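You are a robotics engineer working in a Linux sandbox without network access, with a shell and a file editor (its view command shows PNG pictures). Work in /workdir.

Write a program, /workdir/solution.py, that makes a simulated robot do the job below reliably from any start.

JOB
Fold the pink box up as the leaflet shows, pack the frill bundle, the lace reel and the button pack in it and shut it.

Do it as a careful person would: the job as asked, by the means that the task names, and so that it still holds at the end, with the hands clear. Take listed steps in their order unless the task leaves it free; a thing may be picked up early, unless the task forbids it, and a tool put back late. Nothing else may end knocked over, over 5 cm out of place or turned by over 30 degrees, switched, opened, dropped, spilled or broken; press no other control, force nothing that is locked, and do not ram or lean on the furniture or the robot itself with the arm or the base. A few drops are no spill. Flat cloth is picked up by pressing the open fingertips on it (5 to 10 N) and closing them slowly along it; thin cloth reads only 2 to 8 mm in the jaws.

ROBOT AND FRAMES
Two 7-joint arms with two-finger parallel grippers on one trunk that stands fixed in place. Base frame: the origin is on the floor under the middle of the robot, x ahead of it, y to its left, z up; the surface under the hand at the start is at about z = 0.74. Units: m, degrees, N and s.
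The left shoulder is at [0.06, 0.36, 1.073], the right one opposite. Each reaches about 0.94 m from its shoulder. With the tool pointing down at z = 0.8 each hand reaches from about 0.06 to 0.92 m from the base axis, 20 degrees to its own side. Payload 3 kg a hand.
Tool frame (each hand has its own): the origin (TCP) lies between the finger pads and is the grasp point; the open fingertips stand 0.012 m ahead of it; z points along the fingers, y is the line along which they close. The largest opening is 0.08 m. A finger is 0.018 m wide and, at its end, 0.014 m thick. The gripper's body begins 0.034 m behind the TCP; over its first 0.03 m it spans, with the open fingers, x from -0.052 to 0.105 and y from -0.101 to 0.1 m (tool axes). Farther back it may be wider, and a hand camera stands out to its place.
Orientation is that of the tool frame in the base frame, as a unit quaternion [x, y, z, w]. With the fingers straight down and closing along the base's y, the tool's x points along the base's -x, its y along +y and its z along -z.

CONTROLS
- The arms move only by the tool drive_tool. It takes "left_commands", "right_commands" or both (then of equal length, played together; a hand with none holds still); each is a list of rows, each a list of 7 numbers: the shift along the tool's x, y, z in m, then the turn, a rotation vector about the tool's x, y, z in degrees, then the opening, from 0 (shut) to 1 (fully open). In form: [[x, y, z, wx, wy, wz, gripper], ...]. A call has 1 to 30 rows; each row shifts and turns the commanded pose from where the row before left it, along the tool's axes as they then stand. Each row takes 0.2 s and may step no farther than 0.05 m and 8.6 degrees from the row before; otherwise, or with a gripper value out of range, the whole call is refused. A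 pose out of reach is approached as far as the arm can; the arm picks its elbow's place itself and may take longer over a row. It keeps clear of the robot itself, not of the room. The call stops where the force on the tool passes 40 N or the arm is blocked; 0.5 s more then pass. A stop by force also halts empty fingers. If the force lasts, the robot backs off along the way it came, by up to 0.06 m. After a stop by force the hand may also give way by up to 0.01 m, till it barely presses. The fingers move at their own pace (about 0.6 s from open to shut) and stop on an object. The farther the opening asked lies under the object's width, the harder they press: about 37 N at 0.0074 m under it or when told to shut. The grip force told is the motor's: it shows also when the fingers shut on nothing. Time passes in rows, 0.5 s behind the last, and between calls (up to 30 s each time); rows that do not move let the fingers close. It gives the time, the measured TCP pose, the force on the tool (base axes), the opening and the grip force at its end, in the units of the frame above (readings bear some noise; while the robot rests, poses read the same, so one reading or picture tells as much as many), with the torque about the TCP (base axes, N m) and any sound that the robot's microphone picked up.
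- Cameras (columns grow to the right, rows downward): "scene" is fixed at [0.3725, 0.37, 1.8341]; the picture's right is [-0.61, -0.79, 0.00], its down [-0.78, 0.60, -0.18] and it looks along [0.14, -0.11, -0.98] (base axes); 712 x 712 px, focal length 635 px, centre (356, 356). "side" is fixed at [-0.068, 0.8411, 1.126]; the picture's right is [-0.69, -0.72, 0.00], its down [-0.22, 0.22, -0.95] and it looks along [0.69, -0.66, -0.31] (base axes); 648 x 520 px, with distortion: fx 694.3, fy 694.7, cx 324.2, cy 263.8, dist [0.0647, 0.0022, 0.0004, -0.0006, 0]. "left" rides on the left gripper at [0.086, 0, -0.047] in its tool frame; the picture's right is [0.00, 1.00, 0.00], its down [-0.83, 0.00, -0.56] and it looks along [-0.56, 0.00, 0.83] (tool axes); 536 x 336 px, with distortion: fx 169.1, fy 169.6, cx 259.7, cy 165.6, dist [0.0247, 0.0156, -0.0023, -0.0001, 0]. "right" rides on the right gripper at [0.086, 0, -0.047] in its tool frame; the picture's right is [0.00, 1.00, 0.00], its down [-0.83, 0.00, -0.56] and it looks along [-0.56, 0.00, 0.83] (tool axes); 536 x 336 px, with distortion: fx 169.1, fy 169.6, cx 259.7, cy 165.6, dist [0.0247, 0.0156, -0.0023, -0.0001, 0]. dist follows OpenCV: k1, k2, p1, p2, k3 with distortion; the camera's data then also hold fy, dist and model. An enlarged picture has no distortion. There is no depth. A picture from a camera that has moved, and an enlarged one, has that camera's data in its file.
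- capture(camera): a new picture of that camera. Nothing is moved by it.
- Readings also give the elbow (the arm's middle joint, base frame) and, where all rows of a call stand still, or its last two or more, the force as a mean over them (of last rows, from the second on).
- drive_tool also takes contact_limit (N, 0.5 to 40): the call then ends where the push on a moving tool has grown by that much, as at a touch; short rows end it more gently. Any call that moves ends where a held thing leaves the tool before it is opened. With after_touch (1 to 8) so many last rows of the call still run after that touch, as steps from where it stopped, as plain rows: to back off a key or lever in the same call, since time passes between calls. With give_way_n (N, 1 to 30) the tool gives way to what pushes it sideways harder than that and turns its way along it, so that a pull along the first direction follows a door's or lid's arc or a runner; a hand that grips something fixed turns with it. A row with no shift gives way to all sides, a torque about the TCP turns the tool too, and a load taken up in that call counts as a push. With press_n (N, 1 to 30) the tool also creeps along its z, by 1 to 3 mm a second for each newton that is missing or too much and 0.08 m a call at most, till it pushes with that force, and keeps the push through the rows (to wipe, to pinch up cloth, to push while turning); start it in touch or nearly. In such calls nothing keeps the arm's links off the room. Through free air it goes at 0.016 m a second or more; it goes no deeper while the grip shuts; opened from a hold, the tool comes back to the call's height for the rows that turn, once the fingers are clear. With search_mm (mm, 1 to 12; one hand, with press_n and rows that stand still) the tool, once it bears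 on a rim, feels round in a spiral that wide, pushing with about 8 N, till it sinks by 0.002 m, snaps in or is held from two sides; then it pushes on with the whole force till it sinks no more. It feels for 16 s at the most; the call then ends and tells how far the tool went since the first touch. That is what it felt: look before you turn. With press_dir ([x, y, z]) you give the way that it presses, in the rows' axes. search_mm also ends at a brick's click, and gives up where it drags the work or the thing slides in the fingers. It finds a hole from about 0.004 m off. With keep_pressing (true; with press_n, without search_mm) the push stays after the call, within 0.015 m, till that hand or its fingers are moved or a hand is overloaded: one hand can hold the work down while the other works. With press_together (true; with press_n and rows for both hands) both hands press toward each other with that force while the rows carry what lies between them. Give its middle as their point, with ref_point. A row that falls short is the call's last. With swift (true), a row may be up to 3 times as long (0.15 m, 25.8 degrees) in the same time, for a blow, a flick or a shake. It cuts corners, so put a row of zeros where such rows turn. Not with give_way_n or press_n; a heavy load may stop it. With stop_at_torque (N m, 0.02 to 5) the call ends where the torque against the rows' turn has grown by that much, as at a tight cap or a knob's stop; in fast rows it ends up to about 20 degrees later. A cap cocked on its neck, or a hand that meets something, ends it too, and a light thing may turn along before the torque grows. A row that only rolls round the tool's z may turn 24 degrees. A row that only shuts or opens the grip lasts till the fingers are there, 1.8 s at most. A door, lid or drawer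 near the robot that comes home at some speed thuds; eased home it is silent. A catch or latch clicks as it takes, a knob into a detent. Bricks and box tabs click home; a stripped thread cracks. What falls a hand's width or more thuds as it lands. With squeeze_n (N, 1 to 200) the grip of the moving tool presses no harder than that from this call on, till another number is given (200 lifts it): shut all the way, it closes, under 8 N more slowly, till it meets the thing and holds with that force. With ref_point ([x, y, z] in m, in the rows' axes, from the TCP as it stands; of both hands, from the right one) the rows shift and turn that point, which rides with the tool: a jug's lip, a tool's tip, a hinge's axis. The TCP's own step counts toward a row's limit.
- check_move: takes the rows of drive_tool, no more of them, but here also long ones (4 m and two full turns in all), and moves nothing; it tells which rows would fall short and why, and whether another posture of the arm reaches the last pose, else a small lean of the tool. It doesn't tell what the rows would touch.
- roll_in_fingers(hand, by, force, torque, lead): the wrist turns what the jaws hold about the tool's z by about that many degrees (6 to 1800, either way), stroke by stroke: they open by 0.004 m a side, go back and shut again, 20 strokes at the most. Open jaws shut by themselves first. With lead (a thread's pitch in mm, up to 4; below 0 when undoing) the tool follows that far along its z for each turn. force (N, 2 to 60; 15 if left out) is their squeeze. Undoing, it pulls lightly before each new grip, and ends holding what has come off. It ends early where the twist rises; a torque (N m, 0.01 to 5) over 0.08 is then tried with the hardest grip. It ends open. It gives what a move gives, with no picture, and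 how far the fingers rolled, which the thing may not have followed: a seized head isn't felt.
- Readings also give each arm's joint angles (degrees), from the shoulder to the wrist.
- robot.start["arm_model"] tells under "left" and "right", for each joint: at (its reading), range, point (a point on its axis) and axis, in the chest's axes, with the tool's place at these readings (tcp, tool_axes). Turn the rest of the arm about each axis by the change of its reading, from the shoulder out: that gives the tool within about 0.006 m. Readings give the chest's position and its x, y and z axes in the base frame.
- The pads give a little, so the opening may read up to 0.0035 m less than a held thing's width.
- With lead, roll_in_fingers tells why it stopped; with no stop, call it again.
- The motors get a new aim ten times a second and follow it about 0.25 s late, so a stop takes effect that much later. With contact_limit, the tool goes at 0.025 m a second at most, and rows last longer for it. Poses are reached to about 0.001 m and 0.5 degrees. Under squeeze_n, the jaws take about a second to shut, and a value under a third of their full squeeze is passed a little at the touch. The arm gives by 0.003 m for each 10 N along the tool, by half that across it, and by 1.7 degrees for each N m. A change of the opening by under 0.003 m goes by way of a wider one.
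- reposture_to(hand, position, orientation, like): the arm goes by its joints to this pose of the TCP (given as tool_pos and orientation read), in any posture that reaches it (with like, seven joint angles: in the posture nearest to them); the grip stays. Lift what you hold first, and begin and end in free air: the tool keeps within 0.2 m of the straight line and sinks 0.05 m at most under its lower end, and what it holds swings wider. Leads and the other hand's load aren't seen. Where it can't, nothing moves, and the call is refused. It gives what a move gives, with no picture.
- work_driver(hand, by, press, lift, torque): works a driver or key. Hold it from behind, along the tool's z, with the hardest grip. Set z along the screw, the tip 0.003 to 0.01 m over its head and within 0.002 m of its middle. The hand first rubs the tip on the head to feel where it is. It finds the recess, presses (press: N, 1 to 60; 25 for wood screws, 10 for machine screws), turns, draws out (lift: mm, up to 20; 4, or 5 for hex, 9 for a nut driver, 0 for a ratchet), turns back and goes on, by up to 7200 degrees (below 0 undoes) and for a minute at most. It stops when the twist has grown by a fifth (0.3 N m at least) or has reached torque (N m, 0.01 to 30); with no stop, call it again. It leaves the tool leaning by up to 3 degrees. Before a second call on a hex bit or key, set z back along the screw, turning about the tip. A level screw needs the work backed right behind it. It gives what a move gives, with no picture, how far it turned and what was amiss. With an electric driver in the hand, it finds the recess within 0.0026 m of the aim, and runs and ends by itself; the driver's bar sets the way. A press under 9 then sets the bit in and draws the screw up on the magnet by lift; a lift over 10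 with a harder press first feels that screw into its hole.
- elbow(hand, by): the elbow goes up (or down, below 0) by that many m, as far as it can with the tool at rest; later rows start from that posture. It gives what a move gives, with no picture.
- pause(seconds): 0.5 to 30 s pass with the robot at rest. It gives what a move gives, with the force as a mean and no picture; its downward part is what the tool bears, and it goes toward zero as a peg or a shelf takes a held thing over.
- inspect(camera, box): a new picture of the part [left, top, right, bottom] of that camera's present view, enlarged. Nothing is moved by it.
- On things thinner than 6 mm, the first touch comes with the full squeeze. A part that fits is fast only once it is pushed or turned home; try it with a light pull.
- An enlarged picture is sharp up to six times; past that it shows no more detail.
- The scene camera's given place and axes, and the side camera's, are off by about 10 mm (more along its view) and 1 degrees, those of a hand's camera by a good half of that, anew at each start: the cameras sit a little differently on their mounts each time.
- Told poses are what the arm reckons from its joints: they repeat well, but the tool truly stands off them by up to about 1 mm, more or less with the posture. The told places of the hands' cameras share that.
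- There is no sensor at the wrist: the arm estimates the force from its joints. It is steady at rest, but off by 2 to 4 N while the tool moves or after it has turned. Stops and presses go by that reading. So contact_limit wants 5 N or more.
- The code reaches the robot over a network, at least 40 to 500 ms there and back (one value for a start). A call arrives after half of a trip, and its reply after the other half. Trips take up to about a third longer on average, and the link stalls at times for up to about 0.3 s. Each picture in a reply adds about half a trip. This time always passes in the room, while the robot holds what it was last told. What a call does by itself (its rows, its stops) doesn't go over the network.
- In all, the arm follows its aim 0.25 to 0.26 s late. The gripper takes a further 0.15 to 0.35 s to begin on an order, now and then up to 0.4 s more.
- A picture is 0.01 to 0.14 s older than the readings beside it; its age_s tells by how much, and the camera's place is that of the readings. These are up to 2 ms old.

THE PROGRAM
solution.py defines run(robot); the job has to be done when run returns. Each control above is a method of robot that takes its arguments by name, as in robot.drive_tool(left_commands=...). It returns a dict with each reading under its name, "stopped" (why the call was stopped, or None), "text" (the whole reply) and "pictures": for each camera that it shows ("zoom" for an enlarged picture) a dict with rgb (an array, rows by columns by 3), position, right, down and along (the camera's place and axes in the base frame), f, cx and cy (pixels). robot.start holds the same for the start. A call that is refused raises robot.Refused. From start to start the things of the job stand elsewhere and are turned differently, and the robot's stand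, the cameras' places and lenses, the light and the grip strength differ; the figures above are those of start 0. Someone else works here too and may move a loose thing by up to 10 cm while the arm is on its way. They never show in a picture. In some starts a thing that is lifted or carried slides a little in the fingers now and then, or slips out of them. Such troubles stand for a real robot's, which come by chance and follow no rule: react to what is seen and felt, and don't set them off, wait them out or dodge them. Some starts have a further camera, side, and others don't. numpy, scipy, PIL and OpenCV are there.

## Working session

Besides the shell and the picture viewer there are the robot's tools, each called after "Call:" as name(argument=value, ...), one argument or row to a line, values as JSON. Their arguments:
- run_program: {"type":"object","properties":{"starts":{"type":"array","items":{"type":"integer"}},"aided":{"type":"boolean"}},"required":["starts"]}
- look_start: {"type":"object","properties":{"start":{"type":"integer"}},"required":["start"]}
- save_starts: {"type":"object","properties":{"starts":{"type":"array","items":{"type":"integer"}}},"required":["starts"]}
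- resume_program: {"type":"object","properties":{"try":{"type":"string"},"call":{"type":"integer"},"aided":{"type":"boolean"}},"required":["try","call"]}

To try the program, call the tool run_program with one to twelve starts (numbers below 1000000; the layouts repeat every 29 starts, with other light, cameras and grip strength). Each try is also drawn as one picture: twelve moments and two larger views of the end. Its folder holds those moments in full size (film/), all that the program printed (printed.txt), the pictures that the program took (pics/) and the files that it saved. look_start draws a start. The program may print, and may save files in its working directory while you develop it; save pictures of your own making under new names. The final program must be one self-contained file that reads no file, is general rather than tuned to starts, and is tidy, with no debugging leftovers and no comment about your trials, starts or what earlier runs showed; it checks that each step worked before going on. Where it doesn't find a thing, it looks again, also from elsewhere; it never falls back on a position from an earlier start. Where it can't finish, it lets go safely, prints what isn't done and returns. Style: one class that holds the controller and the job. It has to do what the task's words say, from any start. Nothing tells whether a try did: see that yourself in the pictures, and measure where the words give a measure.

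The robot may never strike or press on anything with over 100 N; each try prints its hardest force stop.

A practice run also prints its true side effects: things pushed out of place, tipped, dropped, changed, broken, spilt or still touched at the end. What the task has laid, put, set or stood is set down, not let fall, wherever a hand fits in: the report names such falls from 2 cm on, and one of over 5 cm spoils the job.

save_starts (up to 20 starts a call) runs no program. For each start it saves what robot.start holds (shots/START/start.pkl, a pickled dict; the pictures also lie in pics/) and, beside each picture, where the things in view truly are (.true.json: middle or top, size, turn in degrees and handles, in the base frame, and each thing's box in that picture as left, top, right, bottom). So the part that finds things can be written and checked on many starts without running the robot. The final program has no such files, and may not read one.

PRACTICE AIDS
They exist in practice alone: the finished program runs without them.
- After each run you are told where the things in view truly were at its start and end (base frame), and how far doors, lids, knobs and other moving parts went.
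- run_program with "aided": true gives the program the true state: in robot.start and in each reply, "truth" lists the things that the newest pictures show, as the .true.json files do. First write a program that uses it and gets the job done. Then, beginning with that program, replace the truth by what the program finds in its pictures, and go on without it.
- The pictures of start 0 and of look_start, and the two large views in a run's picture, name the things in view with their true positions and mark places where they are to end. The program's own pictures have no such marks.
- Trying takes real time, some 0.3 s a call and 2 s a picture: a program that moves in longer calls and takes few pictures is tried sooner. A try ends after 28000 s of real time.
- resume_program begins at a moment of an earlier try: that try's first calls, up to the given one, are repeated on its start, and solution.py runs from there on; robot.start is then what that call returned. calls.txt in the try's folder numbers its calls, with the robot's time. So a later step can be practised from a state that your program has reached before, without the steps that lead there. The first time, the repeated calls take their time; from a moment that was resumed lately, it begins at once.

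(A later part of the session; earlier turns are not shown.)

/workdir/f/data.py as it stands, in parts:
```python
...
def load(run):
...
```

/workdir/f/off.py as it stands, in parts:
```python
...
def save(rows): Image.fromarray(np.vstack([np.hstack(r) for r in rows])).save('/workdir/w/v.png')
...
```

```bash
cd /workdir/f; cat c_vision.py; cat b_motion.py
```

```text
    # ---------------------------------------------------------------- pictures

    def take(self, camera):
        picture = self.robot.capture(camera=camera)['pictures'][camera]
        view = {'camera': camera, 'position': vec(*picture['position']) * 1000,
                'axes': vec(picture['right'], picture['down'], picture['along']),
                'focal': vec(picture['f'], picture.get('fy', picture['f'])),
                'centre': vec(picture['cx'], picture['cy']) - 0.5, 'dist': picture.get('dist', [0] * 5)}
        if camera in HANDS:
            position, axes = self.measured(camera)
            view['position'] = position + axes @ HAND_CAMERA
        rgb = cv2.GaussianBlur(picture['rgb'].astype(np.float32), (0, 0), 0.7) + 1
        if camera not in self.white:
            self.white[camera] = self.table_colour(view, rgb)
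        view['rgb'] = rgb / self.white[camera]
        if camera in HANDS:
            view['rgb'][self.own_fingers(view, rgb.shape[:2])] = np.nan
        return view

    def table_colour(self, view, rgb):
        spots = self.project(view, MAP[::2, ::2]).reshape(-1, 2)
        colours = np.column_stack([self.sample(rgb[..., channel], spots) for channel in range(3)])
        colours = colours[np.isfinite(colours[:, 0])]
        grey = colours[np.ptp(colours, axis=1) < 0.2 * colours.max(axis=1)]
        return np.median(grey[grey[:, 1] >= np.median(grey[:, 1]) * 0.8], axis=0).astype(np.float32)

    def own_fingers(self, view, size):
        """The part of a hand camera's picture that the gripper itself fills."""
        position, axes = self.measured(view['camera'])
        half = self.reading[view['camera'] + '_finger_gap'] * 500
        parts = [[(x * wide, side * (half + y), z) for x in (-1, 1) for wide, y, z in
                  ((12, -4, 15), (12, 18, 15), (14, 31, -20), (14, 31, -36), (14, -4, -36))] for side in (-1, 1)]
        parts.append([(x, y, -31) for x in (-30, 30) for y in (-75, 75)] + [(0, y, -60) for y in (-75, 75)])
        mask = np.zeros(size, np.uint8)
        for corners in parts:
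            pixels = self.project(view, position + vec(*corners) @ axes.T)
            cv2.fillConvexPoly(mask, cv2.convexHull(pixels.astype(np.int32)), 1)
        return ndimage.binary_dilation(mask, iterations=7)

    def project(self, view, points, mount=None):
        """Pixels of base-frame points; mount is the camera's shift and turn from where it is said to be."""
        mount = self.mounts[view['camera']] if mount is None else mount
        local = ((points - view['position']) @ view['axes'].T - mount[:3]) @ turn(mount[3:])
        x, y = np.moveaxis(np.clip(local[..., :2] / np.maximum(local[..., 2:], 1), -2.5, 2.5), -1, 0)
        k1, k2, p1, p2, k3 = view['dist']
        r2 = x * x + y * y
        scale = 1 + r2 * (k1 + r2 * (k2 + r2 * k3)) + 2 * (p1 * y + p2 * x)
        return np.stack([x * scale + p2 * r2, y * scale + p1 * r2], axis=-1) * view['focal'] + view['centre']

    @staticmethod
    def sample(image, pixels):
        return ndimage.map_coordinates(image, [pixels[..., 1], pixels[..., 0]], order=1, cval=np.nan)

    @staticmethod
    def likeness(view, thing):
        """From 0 to 1, how much each pixel has the thing's colour; NaN where the gripper hides the view."""
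        if thing not in view:
            red, green, blue = np.moveaxis(view['rgb'], -1, 0)
            total = red + green + blue
            if thing == BOX:
                pink = (red - 2 * green + blue) / total / 0.14
                value = np.minimum(pink, 5 - 2 * pink)
            elif 'reel' in thing:
                value = (np.minimum(red, green) - blue) / total / (0.11 if thing == 'lace reel' else 0.05) - 0.2
            elif 'pack' in thing:
                value = (np.minimum(green, blue) - red) / total / 0.2
                value = np.maximum(value, ndimage.binary_fill_holes(value > 0.7))
            else:
                bright, height = np.nan_to_num(total, nan=3), view['position'][2] - TABLE
                size, darkest_shade = int(max(5, 1300 / height)) | 1, np.interp(height, (120, 300), (0.5, 0.66))
                ground, dots = ndimage.grey_opening(bright, size), ndimage.grey_closing(bright, size)
                around = ndimage.uniform_filter(ndimage.grey_closing(ground, 111), 31)
                tint = np.maximum(red - blue, blue - red - 0.06 * total).clip(0) / total
                value = np.minimum((darkest_shade - (2 * ground - dots) / around) / 0.25, 1.2) - 14 * tint
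            view[thing] = np.clip(value, 0, 1)
        return view[thing]

    # ---------------------------------------------------------------- finding things

    def frames(self, thing, state):
        """Axes and origin of each plate of a thing whose state is x, y, yaw and its creases' angles."""
        axes = turn(EZ * state[2]) @ self.handedness()
        if thing != BOX:
            return axes[None], vec(state[0], state[1], TABLE)[None]
        placed = {'base': (axes, vec(state[0], state[1], TABLE + HALF_CARD))}
        for name, bend in zip(CREASES, turn(CREASE_AXES * state[3:, None])):
            parent, crease = PANELS[name][0], vec(*PANELS[name][1], 0)
            axes, origin = placed[parent]
            placed[name] = axes @ bend, origin + axes @ (crease - bend @ crease)
        return tuple(np.array(part) for part in zip(*placed.values()))

    def rims(self, thing, state, view):
        """Points along the edges of the thing's coloured faces: in their plates' axes, and the plate of each."""
        if thing != BOX:
            loops = [np.insert(spaced(rim, 4), 2, height, axis=1) for height, rim in ITEM_RIMS[thing].items()]
            plates = [0] * len(loops)
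        else:
            axes, origins = self.frames(thing, state)
            facing = np.sign(np.sum((view['position'] - origins) * axes[:, :, 2], axis=1))
            loops = [np.insert(rim, 2, face * depth, axis=1)
                     for rim, face in zip(PANEL_RIMS, facing) for depth in (0, HALF_CARD)]
            plates = np.arange(len(loops)) // 2
        tangents = np.vstack([np.roll(loop, -1, axis=0) - loop for loop in loops])
        return np.vstack(loops) + tangents / 2, tangents, np.repeat(plates, [len(loop) for loop in loops])

    def placed(self, thing, state, points, plates):
        axes, origins = self.frames(thing, state)
        return np.einsum('nij,nj->ni', axes[plates], points) + origins[plates]

    def silhouette(self, thing, state, view):
        """The thing's mask in a view, three times enlarged."""
        points, tangents, plates = self.rims(thing, state, view)
        pixels = self.project(view, self.placed(thing, state, points - tangents / 2, plates))
        mask = np.zeros(np.multiply(view['rgb'].shape[:2], 3), np.uint8)
        for plate in np.unique(plates):
            hull = cv2.convexHull(np.round((pixels[plates == plate] * 3 + 1) * 8).astype(np.int32))
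            cv2.fillConvexPoly(mask, hull, 1, shift=3)
        return mask

    def contour(self, thing, state, view, reach):
        """Points of the thing's outline in a view, their outward normals, and where the picture has that edge."""
        points, tangents, plates = self.rims(thing, state, view)
        pixels = self.project(view, self.placed(thing, state, points, plates))
        ahead = self.project(view, self.placed(thing, state, points + tangents / 2, plates)) - pixels
        length = np.linalg.norm(ahead, axis=1)
        normals = ahead[:, ::-1] * (1, -1) / (length[:, None] + 1e-9)
        across = pixels[:, None] + normals[:, None] * vec(-2.5, -0.8, 0.8, 2.5)[:, None]
        mask = self.silhouette(thing, state, view)
        covered = ndimage.map_coordinates(mask, (across * 3 + 1).T[::-1], order=0, cval=1).T
        outward = (covered == (1, 1, 0, 0)).all(axis=1) * 1 - (covered == (0, 0, 1, 1)).all(axis=1)
        normals *= outward[:, None]
        offsets = np.arange(-reach - 1.5, reach + 1.6, 0.5)
        profile = self.sample(self.likeness(view, thing), pixels[:, None] + normals[:, None] * offsets[:, None])
        keep = (outward != 0) & (length > 0.2) & np.isfinite(profile).all(axis=1)
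        drop, offsets = (profile[keep, :-6] - profile[keep, 6:]), offsets[3:-3]
        best = np.argmax(drop * (1 - 0.4 * (offsets / reach) ** 2), axis=1)
        weight = np.maximum(drop - 0.6 * drop[np.arange(len(drop)), best, None], 0)
        weight *= np.abs(offsets - offsets[best, None]) < 2.1
        shift = np.where(drop[np.arange(len(drop)), best] > 0.3, weight @ offsets / (weight.sum(axis=1) + 1e-9), np.nan)
        return points[keep], plates[keep], normals[keep], pixels[keep] + normals[keep] * shift[:, None], shift

    def fit(self, thing, state, spread, views, cameras=(), reaches=(9, 6, 4, 3, 3)):
        """Fits a state, known to about spread, to the thing's outline; the named cameras' mounts are fitted too.

        Returns the state and the share of the outline that the pictures bear out.
        """
        size = len(state)
        prior = np.concatenate([state, *(self.mounts[camera] for camera in cameras)])
        spread = np.concatenate([spread, *(MOUNT_SPREAD * (1 if camera in HANDS else 2) for camera in cameras)])
        values = prior.copy()

        def misfit(values, matches):
            mounts = dict(zip(cameras, values[size:].reshape(-1, 6)))
            axes, origins = self.frames(thing, values[:size])
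            parts = []
            for view, (points, plates, normals, seen) in zip(views, matches):
                world = np.einsum('nij,nj->ni', axes[plates], points) + origins[plates]
                parts.append(np.sum((self.project(view, world, mounts.get(view['camera'])) - seen) * normals, axis=1))
            return np.concatenate(parts)

        for reach in reaches:
            contours = [self.contour(thing, values[:size], view, reach) for view in views]
            matches = [[part[np.isfinite(found[-1])] for part in found[:-1]] for found in contours]
            for _ in range(2):
                errors = misfit(values, matches)
                nudged = [misfit(values + step, matches) for step in np.diag(spread / 100)]
                slopes = 100 * (np.column_stack(nudged) - errors[:, None])
                weights = 1 / (1 + (errors / (reach / 3)) ** 2) ** 2 / (reach / 3) ** 2
                change = np.linalg.solve(slopes.T * weights @ slopes + np.eye(len(values)),
                                         (prior - values) / spread - slopes.T * weights @ errors)
                values = values + change * spread
            self.mounts.update(zip(cameras, values[size:].reshape(-1, 6)))
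        return values[:size], self.borne_out(thing, values[:size], views)

    def borne_out(self, thing, state, views):
        shifts = np.concatenate([self.contour(thing, state, view, 4)[-1] for view in views])
        return np.sum(np.abs(shifts) < 2) / max(len(shifts), 30)

    def search(self, thing, state, views, spots, yaws):
        """The spot and yaw at which the thing's colour is on it and not around it, and how well (up to 1)."""
        home = np.concatenate([(0, 0, 0), state[3:]])
        if thing == BOX:
            points, _, plates = self.rims(thing, state, views[0])
            rim = self.placed(thing, home, points, plates)
            middles = np.array([rim[plates == plate].mean(axis=0) for plate in np.unique(plates)])
            inside = (rim + 0.3 * (middles[plates] - rim))[::23]
            hull = rim[cv2.convexHull(rim[:, :2].astype(np.float32), returnPoints=False)[:, 0]]
            outside = np.insert(spaced(hull[:, :2] + 25 * np.sign(hull[:, :2]), 60), 2, TABLE, axis=1)
        else:
            top = max(ITEM_RIMS[thing])
            rim = spaced(ITEM_RIMS[thing][top], 25)[::2 if 'reel' in thing else 1]
            inside = np.insert(rim * (1 - 8 / np.ptp(rim, axis=0)), 2, TABLE + top, axis=1)
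            outside = np.insert(rim * (1 + 30 / np.ptp(rim, axis=0)), 2, TABLE + top - 10, axis=1)
            if thing == 'lace reel':
                outside = np.vstack([outside[::3], inside * (0.4, 0.4, 1)])
        best = state, -np.inf
        for yaw in yaws:
            world = np.vstack([inside, outside]) @ turn(EZ * yaw).T + np.insert(spots, 2, 0, axis=1)[:, None]
            total, count = 0, 0.1
            for view in views:
                seen = self.sample(self.likeness(view, thing), self.project(view, world))
                on, around = seen[:, :len(inside)], seen[:, len(inside):]
                known = np.isfinite(on).mean(axis=1) * np.isfinite(around).mean(axis=1)
                known *= self.steepness(view, world[:, 0]) ** 3
                inner, square, outer = (np.nansum(part, axis=1) / (np.isfinite(part).sum(axis=1) + 1e-6)
                                        for part in (on, on ** 2, around))
                patchy = np.sqrt(np.abs(square - inner ** 2))
                total, count = total + known * (inner - outer - patchy / 2), count + known
            scores = total / count
            if scores.max() > best[1]:
                best = np.concatenate([spots[scores.argmax()], [yaw], state[3:]]), scores.max()
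        return best

    @staticmethod
    def steepness(view, points):
        return (view['position'][2] - points[..., 2]) / np.linalg.norm(view['position'] - points, axis=-1)

    @staticmethod
    def spots_around(place, reach, spacing):
        offsets = np.arange(-reach, reach + 1, spacing)
        return np.stack(np.meshgrid(place[0] + offsets, place[1] + offsets), axis=-1).reshape(-1, 2)

    def find_item(self, name, views, spots):
        """The item's x, y and yaw if it shows at one of the spots, else None."""
        for look, least in (FALLEN_LOOKS[name] if name in self.fallen else {name: 0.3}).items():
            state, _ = self.search(look, np.zeros(3), views, spots, [0] if 'reel' in name else range(0, 180, 20))
            yaws = [0] if 'reel' in name else state[2] + np.arange(-16, 17, 4)
            state, score = self.search(look, state, views, self.spots_around(state, 12, 2), yaws)
            if score >= least:
                fits = [self.fit(look, state + (*along * heading(state[2]), 0), vec(3, 3, 4), views, reaches=(5, 4, 3))
                        for along in (0, -7, 7, -14, 14)]
                return max(fits, key=lambda found: found[1])[0]
        return None

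    def overlap(self, state, views):
        """The pink pixels within the box's silhouette, less the others."""
        return sum(np.nansum((2 * self.likeness(view, BOX) - 1) * self.silhouette(BOX, state, view)[1::3, 1::3])
                   for view in views)

    def find_box(self, views, loose):
        """Fits the box to the views, trying out the loose creases' angles; True if the pictures bear it out."""
        spread = np.concatenate([(10, 10, 4), [10 if name in loose else 3 for name in CREASES]])
        fits = [self.fit(BOX, self.box, spread, views)]
        if fits[0][1] < 0.8:
            state, _ = self.search(BOX, self.box, views, self.spots_around(self.box, 126, 7),
                                   self.box[2] + np.arange(-30, 31, 3))
            fits.append(self.fit(BOX, state, spread, views, reaches=(12, 9, 6, 4, 3)))
        state = max(fits, key=lambda found: found[1])[0]
        for name in loose:
            index = 3 + CREASES.index(name)
            angles = state[index], *range(0, 111, 10)
            guesses = [np.where(np.arange(len(state)) == index, angle, state) for angle in angles]
            gains = vec(*(self.overlap(guess, views) for guess in guesses))
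            gains[0] += 60
            state = guesses[gains.argmax()]
        fits.append(self.fit(BOX, state, spread, views, reaches=(6, 4, 3)))
        state, share = max(fits, key=lambda found: found[1])
        if share > 0.6:
            self.box = state
            self.set_frame(state[:3])
        return share > 0.6

    def angle(self, crease):
        return self.box[3 + CREASES.index(crease)]

    def expect(self, angles):
        for crease, angle in angles.items():
            self.box[3 + CREASES.index(crease)] = angle

    def lookout(self, arm, near=0, rise=0):
        """The path to where a hand's camera has the box in view from the arm's own side."""
        if abs(self.axes[0, 1]) > 0.7:
            pose = self.pose((arm * 280, -20 - near, 190 + rise), camera=arm * EX, gap=80)
        elif arm == LID and self.angle('back wall') > 15:
            pose = self.pose((near, 330, 230 + rise), camera=EY, gap=80)
        else:
            pose = self.pose((near, 35 + arm * 225, 200 + rise), camera=arm * EY, gap=80)
        return self.lifted(arm, 130) + [pose]

    def look(self, *loose):
        """Lifts the hands and puts the box frame on the box as it now stands; loose creases may have any angle."""
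        for near, rise in ((0, 0), (-50, 60), (50, 110)):
            self.move_pair(lambda arm: self.lookout(arm, near, rise), still=3)
            self.settle()
            views = [self.take(hand) for hand in HANDS]
            if self.find_box(views, loose):
                return views
            loose = CREASES
        raise RuntimeError('the box was not made out')

class BoxPacker:
    def __init__(self, robot):
        self.robot = robot
        self.troubles = RuntimeError, ValueError, robot.Refused
        self.reading = robot.start
        self.hand = {FRONT: 'left', LID: 'right'}
        self.aim = {hand: self.measured(hand) for hand in HANDS}
        self.opening = {hand: self.reading[hand + '_finger_gap'] * 1000 for hand in HANDS}
        self.clicks = 0
        self.white = {}
        self.box = np.zeros(3 + len(CREASES))
        self.items = {}
        self.held = None
        self.fallen = {}
        self.lean = np.zeros(2)
        self.places = {}
        self.mounts = {camera: np.zeros(6) for camera in ('scene', *HANDS)}
        self.set_frame((470, 0, 180))

    # ---------------------------------------------------------------- frames and poses

    def set_frame(self, place):
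        """Puts the box frame at (x, y, yaw); it is mirrored if the lid lies to the robot's left."""
        self.place = vec(*place)
        self.origin = vec(place[0], place[1], TABLE)
        self.axes = turn(EZ * place[2]) @ self.handedness()

    def handedness(self):
        return np.diag([1 if self.hand[LID] == 'right' else -1, 1, 1])

    def pose(self, tip, along=-EZ, camera=EX, gap=None):
        return tool_pose(self.origin + self.axes @ vec(*tip), self.axes @ along, self.axes @ camera, gap)

    def shifted(self, arm, by=(0, 0, 0), gap=None):
        position, axes = self.aim[self.hand[arm]]
        return position + self.axes @ vec(*by), axes, gap

    def lifted(self, arm, height):
        """The path straight up to a height, empty if the fingertips are higher already."""
        rise = height - self.tip(arm)[2]
        return [self.shifted(arm, (0, 0, rise))] if rise > 5 else []

    def pitched(self, pose, angle, pivot):
        """A pose turned about the line along X through pivot."""
        spin = self.axes @ turn(EX * angle) @ self.axes.T
        centre = self.origin + self.axes @ vec(*pivot)
        return centre + spin @ (pose[0] - centre), spin @ pose[1], pose[2]

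    def measured(self, hand):
        return (vec(*self.reading[hand + '_tool_pos']) * 1000,
                Rotation.from_quat(self.reading[hand + '_orientation']).as_matrix())

    def tip(self, arm):
        position, axes = self.measured(self.hand[arm])
        return self.axes.T @ (position + TIP * axes[:, 2] - self.origin)

    def gap(self, arm):
        return self.reading[self.hand[arm] + '_finger_gap'] * 1000

    def force(self, arm):
        return self.axes.T @ vec(*self.reading[self.hand[arm] + '_contact_force'])

    # ---------------------------------------------------------------- motion

    def interpolate(self, hand, path, step, swing):
        (position, axes), gap, poses = self.aim[hand], self.opening[hand], []
        for target, target_axes, new_gap in path:
            gap = gap if new_gap is None else new_gap
            spin = turn_between(axes, target_axes)
            count = int(np.ceil(max(np.linalg.norm(target - position) / step, np.linalg.norm(spin) / swing, 0.5) - 1e-6))
            poses += [(position + (target - position) * part, axes @ turn(spin * part), gap)
                      for part in np.arange(1, count + 1) / count]
            position, axes = target, target_axes
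        return poses

    def row_to(self, hand, target, target_axes, gap):
        """The next row toward a pose. Rows are rounded as the robot rounds them, so that no error adds up."""
        position, axes = self.aim[hand]
        shift, spin = np.round(axes.T @ (target - position), 1), np.round(turn_between(axes, target_axes), 1)
        self.aim[hand], self.opening[hand] = (position + axes @ shift, axes @ turn(spin)), gap
        return [*map(float, shift / 1000), *map(float, spin), float(np.clip(gap / 80, 0, 1))]

    def move_both(self, front, lid, step=45, swing=8, still=0, slack=5, again=0, **options):
        """Plays the two arms' paths together; raises RuntimeError if they are stopped or end over slack short.

        Card that slides out from between open fingers is no reason to stop, and a move that takes a load
        off may go on after as many stops as again allows.
        """
        paths = {self.hand[arm]: self.interpolate(self.hand[arm], path, step, swing)
                 for arm, path in ((FRONT, front), (LID, lid)) if path}
        length = max((len(poses) + still for poses in paths.values()), default=0)
        for first in range(0, length, 30):
            commands = {hand + '_commands': [self.row_to(hand, *poses[min(index, len(poses) - 1)])
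                                             for index in range(first, min(first + 30, length))]
                        for hand, poses in paths.items()}
            self.reading = self.robot.drive_tool(**commands, **options)
            self.clicks += self.reading['text'].count('click')
            stopped, short = self.reading['stopped'], 'short' in self.reading['text']
            miss = max(self.miss(hand) for hand in paths)
            for hand in HANDS:
                if stopped or hand in paths and (short or self.strayed(hand)):
                    self.aim[hand] = self.measured(hand)
            slid = stopped and 'left the tool' in stopped and self.opening[re.search(r'(\w+) hand', stopped)[1]] > 0
            if slid or stopped and again:
                row = first + int(re.search(r'row (\d+)', stopped)[1])
                rest = [paths.get(self.hand[arm], []) for arm in ARMS]
                return self.move_both(*(poses[min(row, len(poses) - 1):] for poses in rest), step=step, swing=swing,
                                      still=still, slack=slack, again=max(again - 1, 0), **options)
            if stopped and 'contact_limit' in options:
                return
            if stopped or short and miss > slack:
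                raise RuntimeError(stopped or 'a pose is out of reach')

    def move(self, arm, *path, **options):
        self.move_both(*((path, ()) if arm == FRONT else ((), path)), **options)

    def miss(self, hand):
        """How far a hand is from where it was sent; a degree counts as 2 mm."""
        (position, axes), (target, target_axes) = self.measured(hand), self.aim[hand]
        return max(np.linalg.norm(position - target), 2 * np.linalg.norm(turn_between(axes, target_axes)))

    def strayed(self, hand):
        """True if a hand that is up in the free air is not where it was sent."""
        return self.measured(hand)[0][2] > TABLE + 85 and self.miss(hand) > 4

    def reposture(self, hand, position, axes, like):
        """Takes a hand to a pose by the arm's joints, in the posture nearest to the given joint angles."""
        self.reading = self.robot.reposture_to(hand=hand, position=(position / 1000).tolist(), like=list(like),
                                               orientation=Rotation.from_matrix(axes).as_quat().tolist())
        self.aim[hand] = self.measured(hand) if self.reading['stopped'] else (position, axes)

    def settle(self):
        """In free air: raises an elbow that has swung to the side, and puts a hand that is a little off on its aim."""
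        for hand, side in zip(HANDS, (1, -1)):
            tool, elbow = (vec(*self.reading[hand + part][:2]) * 1000 - vec(*SHOULDER) * (1, side)
                           for part in ('_tool_pos', '_elbow'))
            if abs(tool[0] * elbow[1] - tool[1] * elbow[0]) > 45 * np.linalg.norm(tool):
                self.reading = self.robot.elbow(hand=hand, by=0.15)
            if self.miss(hand) > 1.2:
                self.reposture(hand, *self.aim[hand], self.reading[hand + '_joint angles'])

    def unwind(self):
        """Takes a lifted arm that has a joint near its end back to the posture in which it began."""
        for arm, hand in self.hand.items():
            joints = self.robot.start['arm_model'][hand]
            room = np.abs(vec(*joints['range']) - vec(*self.reading[hand + '_joint angles'])[:, None]).min()
            if room < 5 and self.tip(arm)[2] > 140:
                self.reposture(hand, *self.aloft(arm)[-1][:2], joints['at'])

    def wait(self, seconds):
        self.reading = self.robot.pause(seconds=seconds)
        self.clicks += self.reading['text'].count('click')

    def move_pair(self, path, **options):
        """Moves both arms; path(arm) gives the poses of each."""
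        self.move_both(path(FRONT), path(LID), **options)

    def carry(self, arms, goal):
        """Takes the box, held by the given arms, and its frame to the goal (x, y, yaw); the arms keep in step."""
        start, origin, axes = self.place, self.origin, self.axes
        rows = int(np.linalg.norm(goal[:2] - start[:2]) / 9 + abs(goal[2] - start[2]) / 2) + 1
        paths = {arm: [] for arm in ARMS}
        for part in np.arange(1, rows + 1) / rows:
            self.set_frame(start + part * (goal - start))
            spin = self.axes @ axes.T
            for arm in arms:
                position, tool = self.aim[self.hand[arm]]
                paths[arm].append((self.origin + spin @ (position - origin), spin @ tool, None))
        self.box[:3] = goal
        self.move_pair(paths.get)

    def grip(self, arm, thinnest, thickest, **options):
        self.move(arm, self.shifted(arm, gap=0), **options)
        if not thinnest <= self.gap(arm) <= thickest:
            raise RuntimeError(f'the fingers shut at {self.gap(arm):.0f} mm')

    def let_go(self, arm):
        self.move(arm, self.shifted(arm, gap=30))
        self.move(arm, self.shifted(arm, (0, 0, 75)))

    def reach_edges(self, arms, pose_at):
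        """Sets these arms' fingertips beside edges of the flat card and returns their heights, just clear of the table.

        pose_at(arm, height, clear) is the pose that far outside the edge. The table's height is felt on the card.
        """
        def follow(stops, step):
            self.move_pair(lambda arm: [pose_at(arm, *stop) for stop in stops(arm)] if arm in arms else [], step=step)

        def height(arm):
            return self.measured(self.hand[arm])[0][2] - pose_at(arm, 0, 0)[0][2]

        follow(lambda arm: [(20, -10)], 45)
        follow(lambda arm: [(6, -10)], 8)
        follow(lambda arm: [(0.8, -10)], 1)
        if max(map(height, arms)) > 6:
            raise RuntimeError('something lies on the card or under it')
        wanted = {arm: min(height(arm) - 2.2, 1.8) for arm in arms}
        follow(lambda arm: [(18, -10), (18, 8), (6, 8)], 15)
        follow(lambda arm: [(wanted[arm], 8)], 1)
        return {arm: wanted[arm] - np.clip(height(arm) - wanted[arm], 0, 1.2) for arm in arms}

    def withdraw(self):
        """Opens both hands, draws them back from whatever they touch and lifts them apart."""
        def opened(arm):
            return [self.shifted(arm, gap=min(80, self.gap(arm) + 16))]

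        def backed(arm):
            position, axes = self.aim[self.hand[arm]]
            return [(position - 45 * axes[:, 2], axes, None)]

        def lifted(arm):
            position, axes = self.aim[self.hand[arm]]
            return [(position + (0, 50 * self.side_of(arm), max(0, 170 - self.tip(arm)[2])), axes, None)]

        self.aim = {hand: self.measured(hand) for hand in HANDS}
        for path in (opened, backed, lifted):
            try:
                self.move_pair(path, step=15, still=2, slack=100, squeeze_n=200)
            except self.troubles as trouble:
                print(f'While drawing the hands back: {trouble}')
```

```bash
cd /workdir; ls -d runs/126*; for s in 87 93; do d=$(ls -d runs/126*start$s); echo == $d; tail -n 25 $d/printed.txt | cut -c1-600; done; sed -n 1,160p f/a2_model.py | grep -n "MAP\|NEAREST\|FARTHEST\|SHOULDER\|PACKED\|ITEMS" ; grep -n "MAP\|NEAREST\|FARTHEST\|SHOULDER\|PACKED\|ITEMS" f/a_head.py; grep -n "packing" f/f_fold.py f/e_items.py
```

```text
runs/126_start100
runs/126_start101
runs/126_start87
runs/126_start88
runs/126_start91
runs/126_start93
runs/126_start94
runs/126_start95
runs/126_start98
runs/126_start99
== runs/126_start87
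4; 5; 6; 7; 8; 9; 10; 11; 12; 13; 14; 15; 16; 17; Trying again, as dropped 2.
Nothing was put back, as the frill bundle slipped from the fingers.
f(-101,-17,64)t0 S146>31z62 S69>15z29 f(-133,-16,38)t46   frill z122 e[15.2 -5.  29.9]
PICK: a finger came down on the frill bundle Trying again, as a finger came down on the frill bundle.
f(-153,-14,10)t0 f(-152,-15,10)t0 S146>32z61 S69>16z28 f(-153,-16,10)t0   STOP 457: F(-211,-262,130) F(-1,-3,-4) g79.9 L(450,-66,290) F(0,1,0) g79.9 fw=90 wt=81 iw=98 bw=36 fl=61 sF=90 wF=89 eFf=90 eFb=86 sN=89 wN=86 eNf=90 eNb=84 |0,-1 y-0 t0
    ['left hand out of reach, approached as far as the arm can: row 6 (row 6: joint 2, 4 at its end (1 is at the shoulder); short by 0.016 m and 6.0 degrees']
Trying again, as a pose is out of reach.
   460 ['row 3 (row 3: joint 2, 4 at its end (1 is at the shoulder); short by 0.008 m and 0.0 degrees)']
f(-152,-17,10)t0   STOP 466: F(-264,-213,142) F(-2,-2,-2) g79.9 L(280,-20,190) F(-2,-1,0) g79.9  |1,-2 y-0 t0
    ['left hand out of reach, approached as far as the arm can: row 18 (row 18: joint 2, 4 at its end (1 is at the shoulder); short by 0.014 m and 8.0 degre']
Trying again, as a pose is out of reach.
   469 ['row 4 (row 4: joint 2, 4 at its end (1 is at the shoulder); short by 0.01 m and 0.0 degrees)']
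f(-152,-16,10)t0   STOP 475: F(-264,-212,142) F(-1,-2,-3) g79.9 L(281,-20,190) F(0,-1,-1) g79.9  |1,-2 y-0 t0
    ['left hand out of reach, approached as far as the arm can: row 18 (row 18: joint 2, 4 at its end (1 is at the shoulder); short by 0.014 m and 8.0 degre']
Trying again, as a pose is out of reach.
   478 ['row 4 (row 4: joint 2, 4 at its end (1 is at the shoulder); short by 0.007 m and 0.0 degrees)']
f(-153,-17,10)t0   STOP 484: F(-264,-213,142) F(-1,-1,-2) g79.9 L(280,-20,190) F(-1,-1,-0) g79.9  |1,-2 y-0 t0
    ['left hand out of reach, approached as far as the arm can: row 18 (row 18: joint 2, 4 at its end (1 is at the shoulder); short by 0.014 m and 8.0 degre']
Trying again, as a pose is out of reach.
   487 ['row 4 (row 4: joint 2, 4 at its end (1 is at the shoulder); short by 0.01 m and 0.0 degrees)']
f(-152,-16,10)t0   STOP 493: F(-264,-212,142) F(-1,-2,-2) g79.9 L(281,-20,190) F(0,-1,-1) g79.9  |1,-2 y-0 t0
    ['left hand out of reach, approached as far as the arm can: row 18 (row 18: joint 2, 4 at its end (1 is at the shoulder); short by 0.014 m and 8.0 degre']
FAILED a pose is out of reach
   496 ['row 4 (row 4: joint 2, 4 at its end (1 is at the shoulder); short by 0.007 m and 0.0 degrees)']
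t 948.9 calls 496  |1,-2 y-0 t0
== runs/126_start93
0; 1; 2; 3; 4; 5; 6; 7; 8; 9; 10; 11;   strayed 226 right [ 0.8  2.7 -2.9] [ 1.2  0.  -0.4]
12; 13; 14; 15; 16; 17; Trying again, as dropped 45.
Nothing was put back, as the frill bundle slipped from the fingers.
f(-49,-22,13)t0 DRAW f(-49,-23,13)t0 S140>225z32 S146>32z60 S69>16z28 f(-50,-23,13)t0  f?PICK: a finger came down on the frill bundle Trying again, as a finger came down on the frill bundle.
f(-50,-22,13)t0 S146>32z60 S69>17z27 f(-51,-23,13)t0 S146>32z61 S69>17z27 f(-50,-22,13)t0 S146>32z61 S69>16z27 f(-50,-23,13)t0 PICK: a finger came down on the frill bundle Trying again, as a finger came down on the frill bundle.
f(-51,-22,13)t0 S146>32z61 S69>16z28 f(-50,-22,13)t0 S146>32z61 S69>16z28 f(-51,-22,13)t0 S146>33z61 S69>16z28 PICK: a finger came down on the frill bundle Trying again, as a finger came down on the frill bundle.
f(-50,-21,13)t0 S146>32z61 S69>16z28 f(-51,-21,13)t0 S146>32z61 S69>16z28 f(-51,-22,13)t0 S146>31z61 S69>16z28 f(-50,-21,13)t0 PICK: a finger came down on the frill bundle Trying again, as a finger came down on the frill bundle.
f(-50,-23,13)t0 S146>32z61 S69>16z28 f(-51,-22,13)t0 S146>32z61 S69>16z28 S146>32z61 S69>16z28 PICK: a finger came down on the frill bundle Trying again, as a finger came down on the frill bundle.
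S146>32z60 S69>16z28 f(-50,-23,13)t0 S146>32z61 S69>16z28 f(-50,-22,13)t0 S146>33z61 S69>17z27 f(-50,-23,13)t0 PICK: a finger came down on the frill bundle FAILED a finger came down on the frill bundle
t 1515.9 calls 673 0 eNb=85 |-0,-4 y-0 t0
58:ITEMS = {'frill bundle': (100, 52), 'lace reel': (52, 52), 'button pack': (80, 40)}
70:PACKED = {'frill bundle': (-31, -17, 0), 'lace reel': (-36, 43, 90), 'button pack': (49, 30, 90)}
74:SHOULDER = (60, 360)
75:NEAREST, FARTHEST = 325, 735
86:MAP = np.stack(np.meshgrid(range(200, 900, CELL), range(-750, 750, CELL), [TABLE], indexing='ij'), axis=-1)[:, :, 0]
f/f_fold.py:11:                       'packing': vec(bench, 0, yaw + 90 * side)}
```

```bash
cd /workdir; d=runs/126_start93; ls $d | head; ls $d/pics | tail -8; tail -n 22 $d/calls.txt | cut -c1-260; sed -n 50,90p f/a_head.py; cat f/dev.py | head -90
```

```text
calls.txt
film
film.png
log.pkl
pics
printed.txt
snaps.pkl
solution.py
trace.pkl
713_right.json
713_right.png
714_scene.json
714_scene.png
716_right.json
716_right.png
718_right.json
718_right.png
652 1471.2 s drive_tool
653 1471.5 s capture
654 1474.3 s drive_tool
655 1477.8 s drive_tool
656 1480.4 s drive_tool
657 1486.0 s drive_tool
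658 1488.2 s drive_tool
659 1492.1 s drive_tool
660 1495.2 s drive_tool
661 1499.7 s drive_tool
662 1500.0 s capture
663 1500.5 s capture
664 1501.1 s capture
665 1504.6 s drive_tool
666 1504.9 s capture
667 1506.9 s drive_tool
668 1507.2 s capture
669 1508.7 s drive_tool
670 1510.2 s drive_tool
671 1511.6 s drive_tool
672 1513.5 s drive_tool
673 1515.9 s drive_tool

def tool_pose(tip, along, camera, gap=None):
    """TCP, tool axes and opening for fingertips at tip that point along, the hand camera on the given side."""
    z = along / np.linalg.norm(along)
    x = camera - z * (camera @ z)
    x = x / np.linalg.norm(x)
    return tip - TIP * z, np.column_stack([x, np.cross(z, x), z]), gap


def heading(angle):
    return vec(cos(angle), sin(angle))


def underside(angle):
    """The outer normal of a panel that has been raised by angle, as (out, up)."""
    return vec(sin(angle), -cos(angle))


def leading_corner(angle, lean, length, lap):
    """Where, as (out, up) from the crease, the corner of a leaning finger is that pushes a panel from outside."""
    edge = length * heading(angle) + HALF_CARD * underside(angle)
    return edge - lap * (vec(sin(lean), cos(lean)) if angle + lean < 90 else heading(angle))


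import pickle, base64, traceback
import sys
np.set_printoptions(precision=1, suppress=True, linewidth=200)
SHORT={'front wall':'fw','wall top':'wt','inner wall':'iw','back wall':'bw','lid':'lid','flap':'fl'}
def short(n): return SHORT.get(n) or n[0][0]+'FN'[n[1]>0]+('fb'[n[2]>0] if len(n)>2 else '')
ARM_MODEL={'left': {'at': [2.91, -20.35, 4.83, 152.86, 2.28, 47.47, 5.9], 'range': [[-164.0, 164.0], [-99.0, 99.0], [-164.0, 164.0], [6.0, 174.0], [-164.0, 164.0], [-33.0, 179.0], [-209.0, 119.0]]}, 'right': {'at': [30.26, -2.05, 5.25, 128.02, 0.21, 54.02, 35.46], 'range': [[-164.0, 164.0], [-99.0, 99.0], [-164.0, 164.0], [6.0, 174.0], [-164.0, 164.0], [-33.0, 179.0], [-209.0, 119.0]]}}
class Proxy:
    def __init__(s,r): s.r=r; s.trace=[]; s.tag=''; s.start=r.start; s.n=0; s.T={}; s.fresh=set(); s.Refused=r.Refused; s.upd(r.start)
    def upd(s,o):
        t=o.get('truth'); s.fresh=set()
        for x in (t['things'] if isinstance(t,dict) else t or []): s.T[x['name']]=x; s.fresh.add(x['name'])
    def __getattr__(s,k):
        f=getattr(s.r,k)
        def g(**kw):
            s.n+=1; o=f(**kw); s.upd(o); s.last=o; s.trace.append((s.n,k,s.tag,{a:v for a,v in o.items() if a.startswith(('left_','right_')) or a in('t','stopped')})); return o
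        return g
class Dev(BoxPacker):
    score=0; once=(); verbose=False; guided=False; tag=''
    def __init__(s,robot,state=None):
        p=Proxy(robot)
        if 'left_tool_pos' not in p.start: p.start=p.pause(seconds=0.5)
        if 'arm_model' not in p.start: p.start=dict(p.start,arm_model=ARM_MODEL)
        super().__init__(p); s.log=[]; s.snaps={}; s.notes=[]
        if state: s.__dict__.update(pickle.loads(base64.b64decode(state)))
    def snap(s,k):
        s.snaps[k]=(s.robot.n,pickle.dumps({a:v for a,v in s.__dict__.items() if a not in('robot','troubles','reading','log','snaps','notes','verbose','guided','tag','shown','cams','joints')}))
    def take(s,camera):
        v=super().take(camera); p=dict(s.robot.last['pictures'][camera]); p.pop('rgb')
        s.log.append(dict(tag=s.tag,cam=camera,pic=p,truth=s.robot.last.get('truth'),box=s.box.copy(),items=dict(s.items),hand=dict(s.hand),white=dict(s.white),mounts={k:m.copy() for k,m in s.mounts.items()},
            reading={k:x for k,x in s.reading.items() if k not in('pictures','truth','arm_model')}))
        return v
    def tname(s,n):
        if isinstance(n,str): return 'pink box '+{'flap':'lid flap'}.get(n,n)
        lr='right' if n[1]*s.side_of(FRONT)>0 else 'left'
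        return 'pink box '+lr+{'side':' side','wing':' lid wing'}.get(n[0],' '+('back' if n[-1]>0 else 'front')+' ear')
    def true(s):
        T=s.robot.T
        if 'pink box' not in T: return None
        b=T['pink box']; a=b['yaw']
        for m,n in (('pink box back wall','pink box front wall'),('pink box right side','pink box left side')):
            if m in s.robot.fresh and n in s.robot.fresh:
                v=np.array(T[m]['pivot'])-T[n]['pivot']; a=np.degrees(np.arctan2(v[1],v[0]))-(0 if 'side' in m else 90); break
        return vec(b['centre'][0]*1000,b['centre'][1]*1000,s.box[2]+wrap(a-s.box[2]),*[T.get(s.tname(n),{}).get('now',np.nan) for n in CREASES])
    def angles(s):
        t=s.true()
        if t is None: return ''
        d=s.axes.T@(vec(*t[:2],TABLE)-s.origin)
        old=getattr(s,'shown',np.zeros(len(CREASES))); new=np.where(np.abs(t[3:]-old)>2,t[3:],old); s.shown=new
        return ' '.join(f'{short(n)}={a:.0f}' for n,a,b in zip(CREASES,new,old) if a!=b)+f" |{d[0]:.0f},{d[1]:.0f} y{wrap(t[2]-s.place[2]):.0f} t{s.robot.T['pink box']['tilt']:.0f}"
    def find_box(s,views,loose):
        s.log[-1]['loose']=list(loose); ok=super().find_box(views,loose); t=s.true(); s.share=s.borne_out(BOX,s.box,views)
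        if t is None: print(f'  look {s.share:.2f}',s.box[:3],' '.join(f'{short(n)}={s.angle(n):.0f}' for n in loose)); return ok
        e=s.box-t; bad=np.abs(e[:2]).max()>3 or abs(e[2])>1.2 or not ok
        off=' '.join(f'{short(n)}={a:.0f}/{b:.0f}' for n,a,b in zip(CREASES,s.box[3:],t[3:]) if n in loose and len(loose)<5 or abs(a-b)>(20 if n[0]=='ear' else 8))
        if s.verbose or bad or s.share<0.85 or any(abs(x)>15 for n,x in zip(CREASES,e[3:]) if n in loose): print(f"  look {s.share:.2f} e{e[:3]} {off}",'BAD'*int(bad))
        if s.guided and (bad or np.nanmax(np.abs(e[3:]))>10): s.box=np.where(np.isnan(t),s.box,t); s.set_frame(t[:3]); return True
        return ok
    def find_item(s,name,views,spots):
        f=super().find_item(name,views,spots); T=s.robot.T.get(name); s.log[-1].setdefault('sought',[]).append(name)
        if f is None: print(f' {name[:1]}?',end='')
        elif T:
            e=np.r_[f[:2]-np.multiply(T['centre'][:2],1000),wrap(f[2]-T['yaw'],180)*(name!='lace reel')]
            if s.verbose or views[0]['position'][2]<TABLE+150 and (np.abs(e[:2]).max()>5 or abs(e[2])>7): print(f"  {name[:5]} z{views[0]['position'][2]-TABLE:.0f} e{e}")
        return f
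    def settle(s):
        n=s.robot.n; m=[s.miss(h) for h in HANDS]; super().settle()
        if s.robot.n>n and s.verbose or max(m)>2 or max(s.miss(h) for h in HANDS)>1.7: print('  settle',s.robot.n-n,np.array(m),np.array([s.miss(h) for h in HANDS]))
    def strayed(s,h):
        r=super().strayed(h)
        if r: print('  strayed',s.robot.n,h,s.measured(h)[0]-s.aim[h][0],turn_between(s.measured(h)[1],s.aim[h][1]))
        return r
    def note(s,*a): print(*[str(x).replace('np.float64','') for x in a],end=' ')
    def brief(s,n): print('%.0f'%s.robot.T.get(s.tname(n),{}).get('now',-99),end=' ')
    def show(s,tag):
        f=lambda v:','.join('%.0f'%x for x in v).replace('-0,','0,')
        print(f'  {tag}:',*[f"{'FL'[a>0]}({f(s.tip(a))}) F({f(s.force(a))}) g{s.gap(a):.1f}" for a in ARMS],s.angles(),*([[round(x) for x in s.reading[s.hand[a]+'_joint angles']] for a in ARMS] if getattr(s,'joints',0) else ()))
    def move_both(s,front,lid,**kw):
        try: super().move_both(front,lid,**kw)
        except RuntimeError: s.show(f'STOP {s.robot.n}'); print('   ',[l[:150] for l in s.reading['text'].split('\n') if 'short' in l][:1]); raise
        ex=[l[:90] for l in s.reading['text'].split('\n') if 'heard' in l and 'click' not in l]
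        ex+=[l[l.find('row'):][:110] for l in s.reading['text'].split('\n') if 'short' in l][:1]
        if ex: print('  ',s.robot.n,ex)
        if s.verbose: s.show(s.robot.n)
    def zoom(s,cam='side',p=(0,0,40),half=200):
        s.cams=getattr(s,'cams',{})
        if cam not in s.cams:
            c=dict(s.robot.capture(camera=cam)['pictures'][cam]); c['size']=c.pop('rgb').shape[:2]; s.cams[cam]=c; s.log.append(None)
        c=s.cams[cam]; q=(s.origin+s.axes@vec(*p))/1000-c['position']; z=q@c['along']
        u=q@c['right']/z*c['f']+c['cx']; v=q@c['down']/z*c['f']+c['cy']; d=half/1000/z*c['f']; H,W=c['size']; e=d*H/W
```

```bash
cd /workdir; d=runs/126_start93; python3 - <<'P'
import glob,os
from PIL import Image
d='/workdir/runs/126_start93/pics'
f=sorted(glob.glob(d+'/*.png'))[-4:]
print(f)
ims=[Image.open(x).convert('RGB') for x in f if 'scene' not in x]
W=Image.new('RGB',(1072,672*1))
for i,m in enumerate(ims[-2:]): W.paste(m.resize((536,336)),(0,336*i))
W.paste(ims[-1].crop((130,60,400,330)).resize((536,536)),(536,0))
W.save('/tmp/v93.png')
import pickle,numpy as np
T=pickle.load(open('/workdir/runs/126_start93/trace.pkl','rb'))
for n,k,tag,r in T[-9:]:
    print(n,k,np.round(np.array(r.get('right_tool_pos',[0]))*1000),r.get('right_finger_gap'),r.get('right_contact_force'),r.get('stopped'))
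L=pickle.load(open('/workdir/runs/126_start93/log.pkl','rb'))
l=L[-1]; print(l['items'],l['box'][:3],l['hand'])
t=l['truth']; t=t['things'] if isinstance(t,dict) else t
print([ (x['name'],x['centre'],x.get('yaw'),x.get('size')) for x in t if 'frill' in x['name'] or x['name']=='pink box'])
P
grep -n "GRASP_HEIGHT\|^TABLE" f/a2_model.py f/a_head.py
```

```text
['/workdir/runs/126_start93/pics/713_right.png', '/workdir/runs/126_start93/pics/714_scene.png', '/workdir/runs/126_start93/pics/716_right.png', '/workdir/runs/126_start93/pics/718_right.png']
665 drive_tool [493. -18. 882.] 0.08 [1.1, -0.7, -0.2] None
666 capture [0] None None None
667 drive_tool [493. -19. 814.] 0.08 [-0.4, -0.4, -1.1] None
668 capture [0] None None None
669 drive_tool [492. -18. 812.] 0.08 [0.6, -1.0, -0.1] None
670 drive_tool [492. -18. 807.] 0.08 [-0.2, -0.5, 1.3] stopped in row 1 (right hand): the force on the tool changed by as much as was asked; the commanded pose now lies on the row's line, as far along as the tool got
671 drive_tool [492. -18. 808.] 0.08 [-0.7, -0.2, 0.8] None
672 drive_tool [492. -18. 853.] 0.08 [-0.1, -0.2, -1.9] None
673 drive_tool [492. -68. 921.] 0.08 [0.2, 2.6, -1.1] None
{'frill bundle': array([493.23738933, -18.93414894,  90.35727481]), 'lace reel': array([ 6.85275482e+02, -4.00461577e+02, -7.37462005e-02]), 'button pack': array([ 590.35206464, -395.7702837 ,   89.63057402])} [516.51958255 -69.96002302 271.10992907] {-1: 'left', 1: 'right'}
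[('pink box', [0.513, -0.07, 0.741], -89.0, [0.203, 0.163, 0.003]), ('frill bundle', [0.493, -0.02, 0.753], -89.0, [0.1, 0.052, 0.02])]
f/a2_model.py:71:GRASP_HEIGHT = 9.0
f/a_head.py:18:TABLE = 740.0       # height of the table's top
```

View /tmp/v93.png

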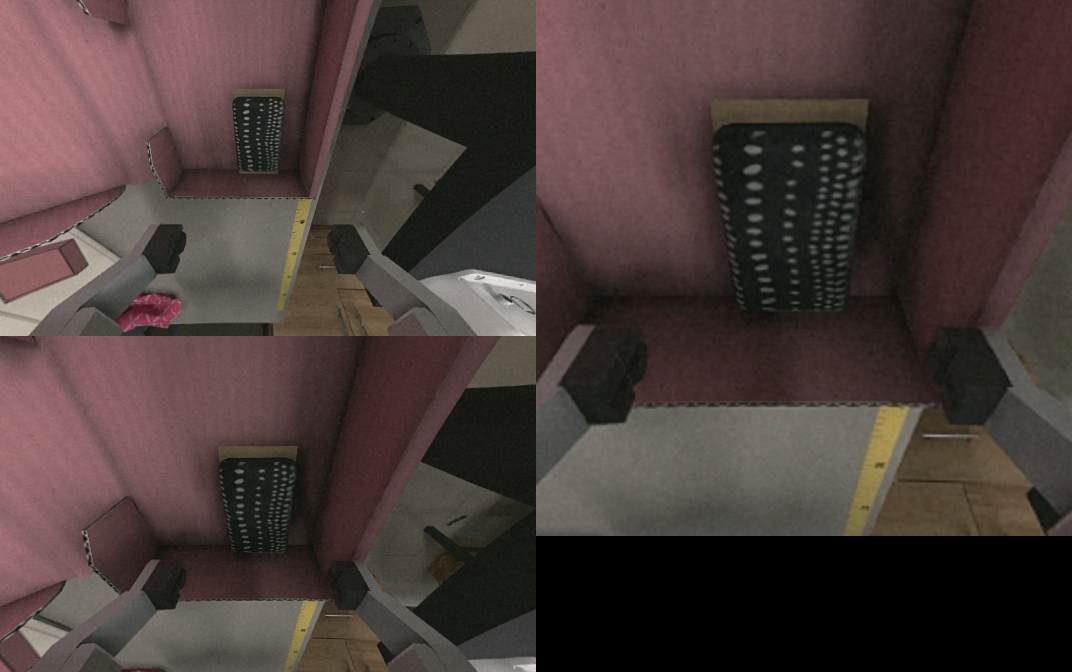

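```bash
cd /workdir; tail -n 12 runs/126_start99/printed.txt | cut -c1-400; python3 - <<'P'
import pickle,numpy as np,glob
for d in sorted(glob.glob('/workdir/runs/126_*')):
    T=pickle.load(open(d+'/trace.pkl','rb'))
    for n,k,tag,r in T:
        if tag=='pack' and r.get('stopped') and 'as much as was asked' in r['stopped']:
            h='left' if 'left hand' in r['stopped'] else 'right'
            g=r.get(h+'_finger_gap'); 
            if g>0.03: print(d[-8:],n,h,np.round(np.array(r[h+'_tool_pos'])*1000-(0,0,752)),g,r[h+'_contact_force'])
P
grep -n "front wall\|wall top\|inner wall\|wing" f/a2_model.py | head -20
```

```text
0; 1; 2; 3; 4; 5; 6; 7; 8; 9; 10; 11; 12; 13; 14; 15; 16; 17; Trying again, as dropped 36.
Nothing was put back, as the frill bundle slipped from the fingers.
f(-60,-19,37)t38 DRAW f(-60,-19,37)t37 S140>225z31 S146>32z60 S69>16z27 f(-13,-19,13)t0 PICK: a finger came down on the frill bundle f(-14,-18,13)t0 18; Trying again, as dropped -2.
Nothing was put back, as the lace reel slipped from the fingers.
l(150,43,10)t180 DRAW l(221,34,10)t180 S140>225z31 l(220,33,10)t180 l(-36,42,13)t180 19; Trying again, as dropped 4.
Nothing was put back, as the button pack slipped from the fingers.
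b(60,30,13)t180 PICK: a finger came down on the button pack b(61,31,13)t180 20; t 1099.1 calls 586 90 eNb=90 |-0,-0 y0 t0
19:        'front wall': ('base', (0, -81.5), (0, -1), mirrored([(103, -134.5), (103, -81.5)])),
20:        'wall top': ('front wall', (0, -134.5), (0, -1), mirrored([(99, -141.3), (99, -134.5)])),
21:        'inner wall': ('wall top', (0, -141.3), (0, -1), mirrored(
27:    wing = [(97.2, 141), (106.7, 142.7), (113.7, 147.5), (125, 158.7), (133.7, 172.5),
33:        panels['wing', side] = 'lid', (side * 97.2, 0), (side, 0), vec(*wing) * (side, 1)
52:PAIRS = {'side': (101.5, 53.0, 0), 'wing': (97.2, 45.3, 224)}
```

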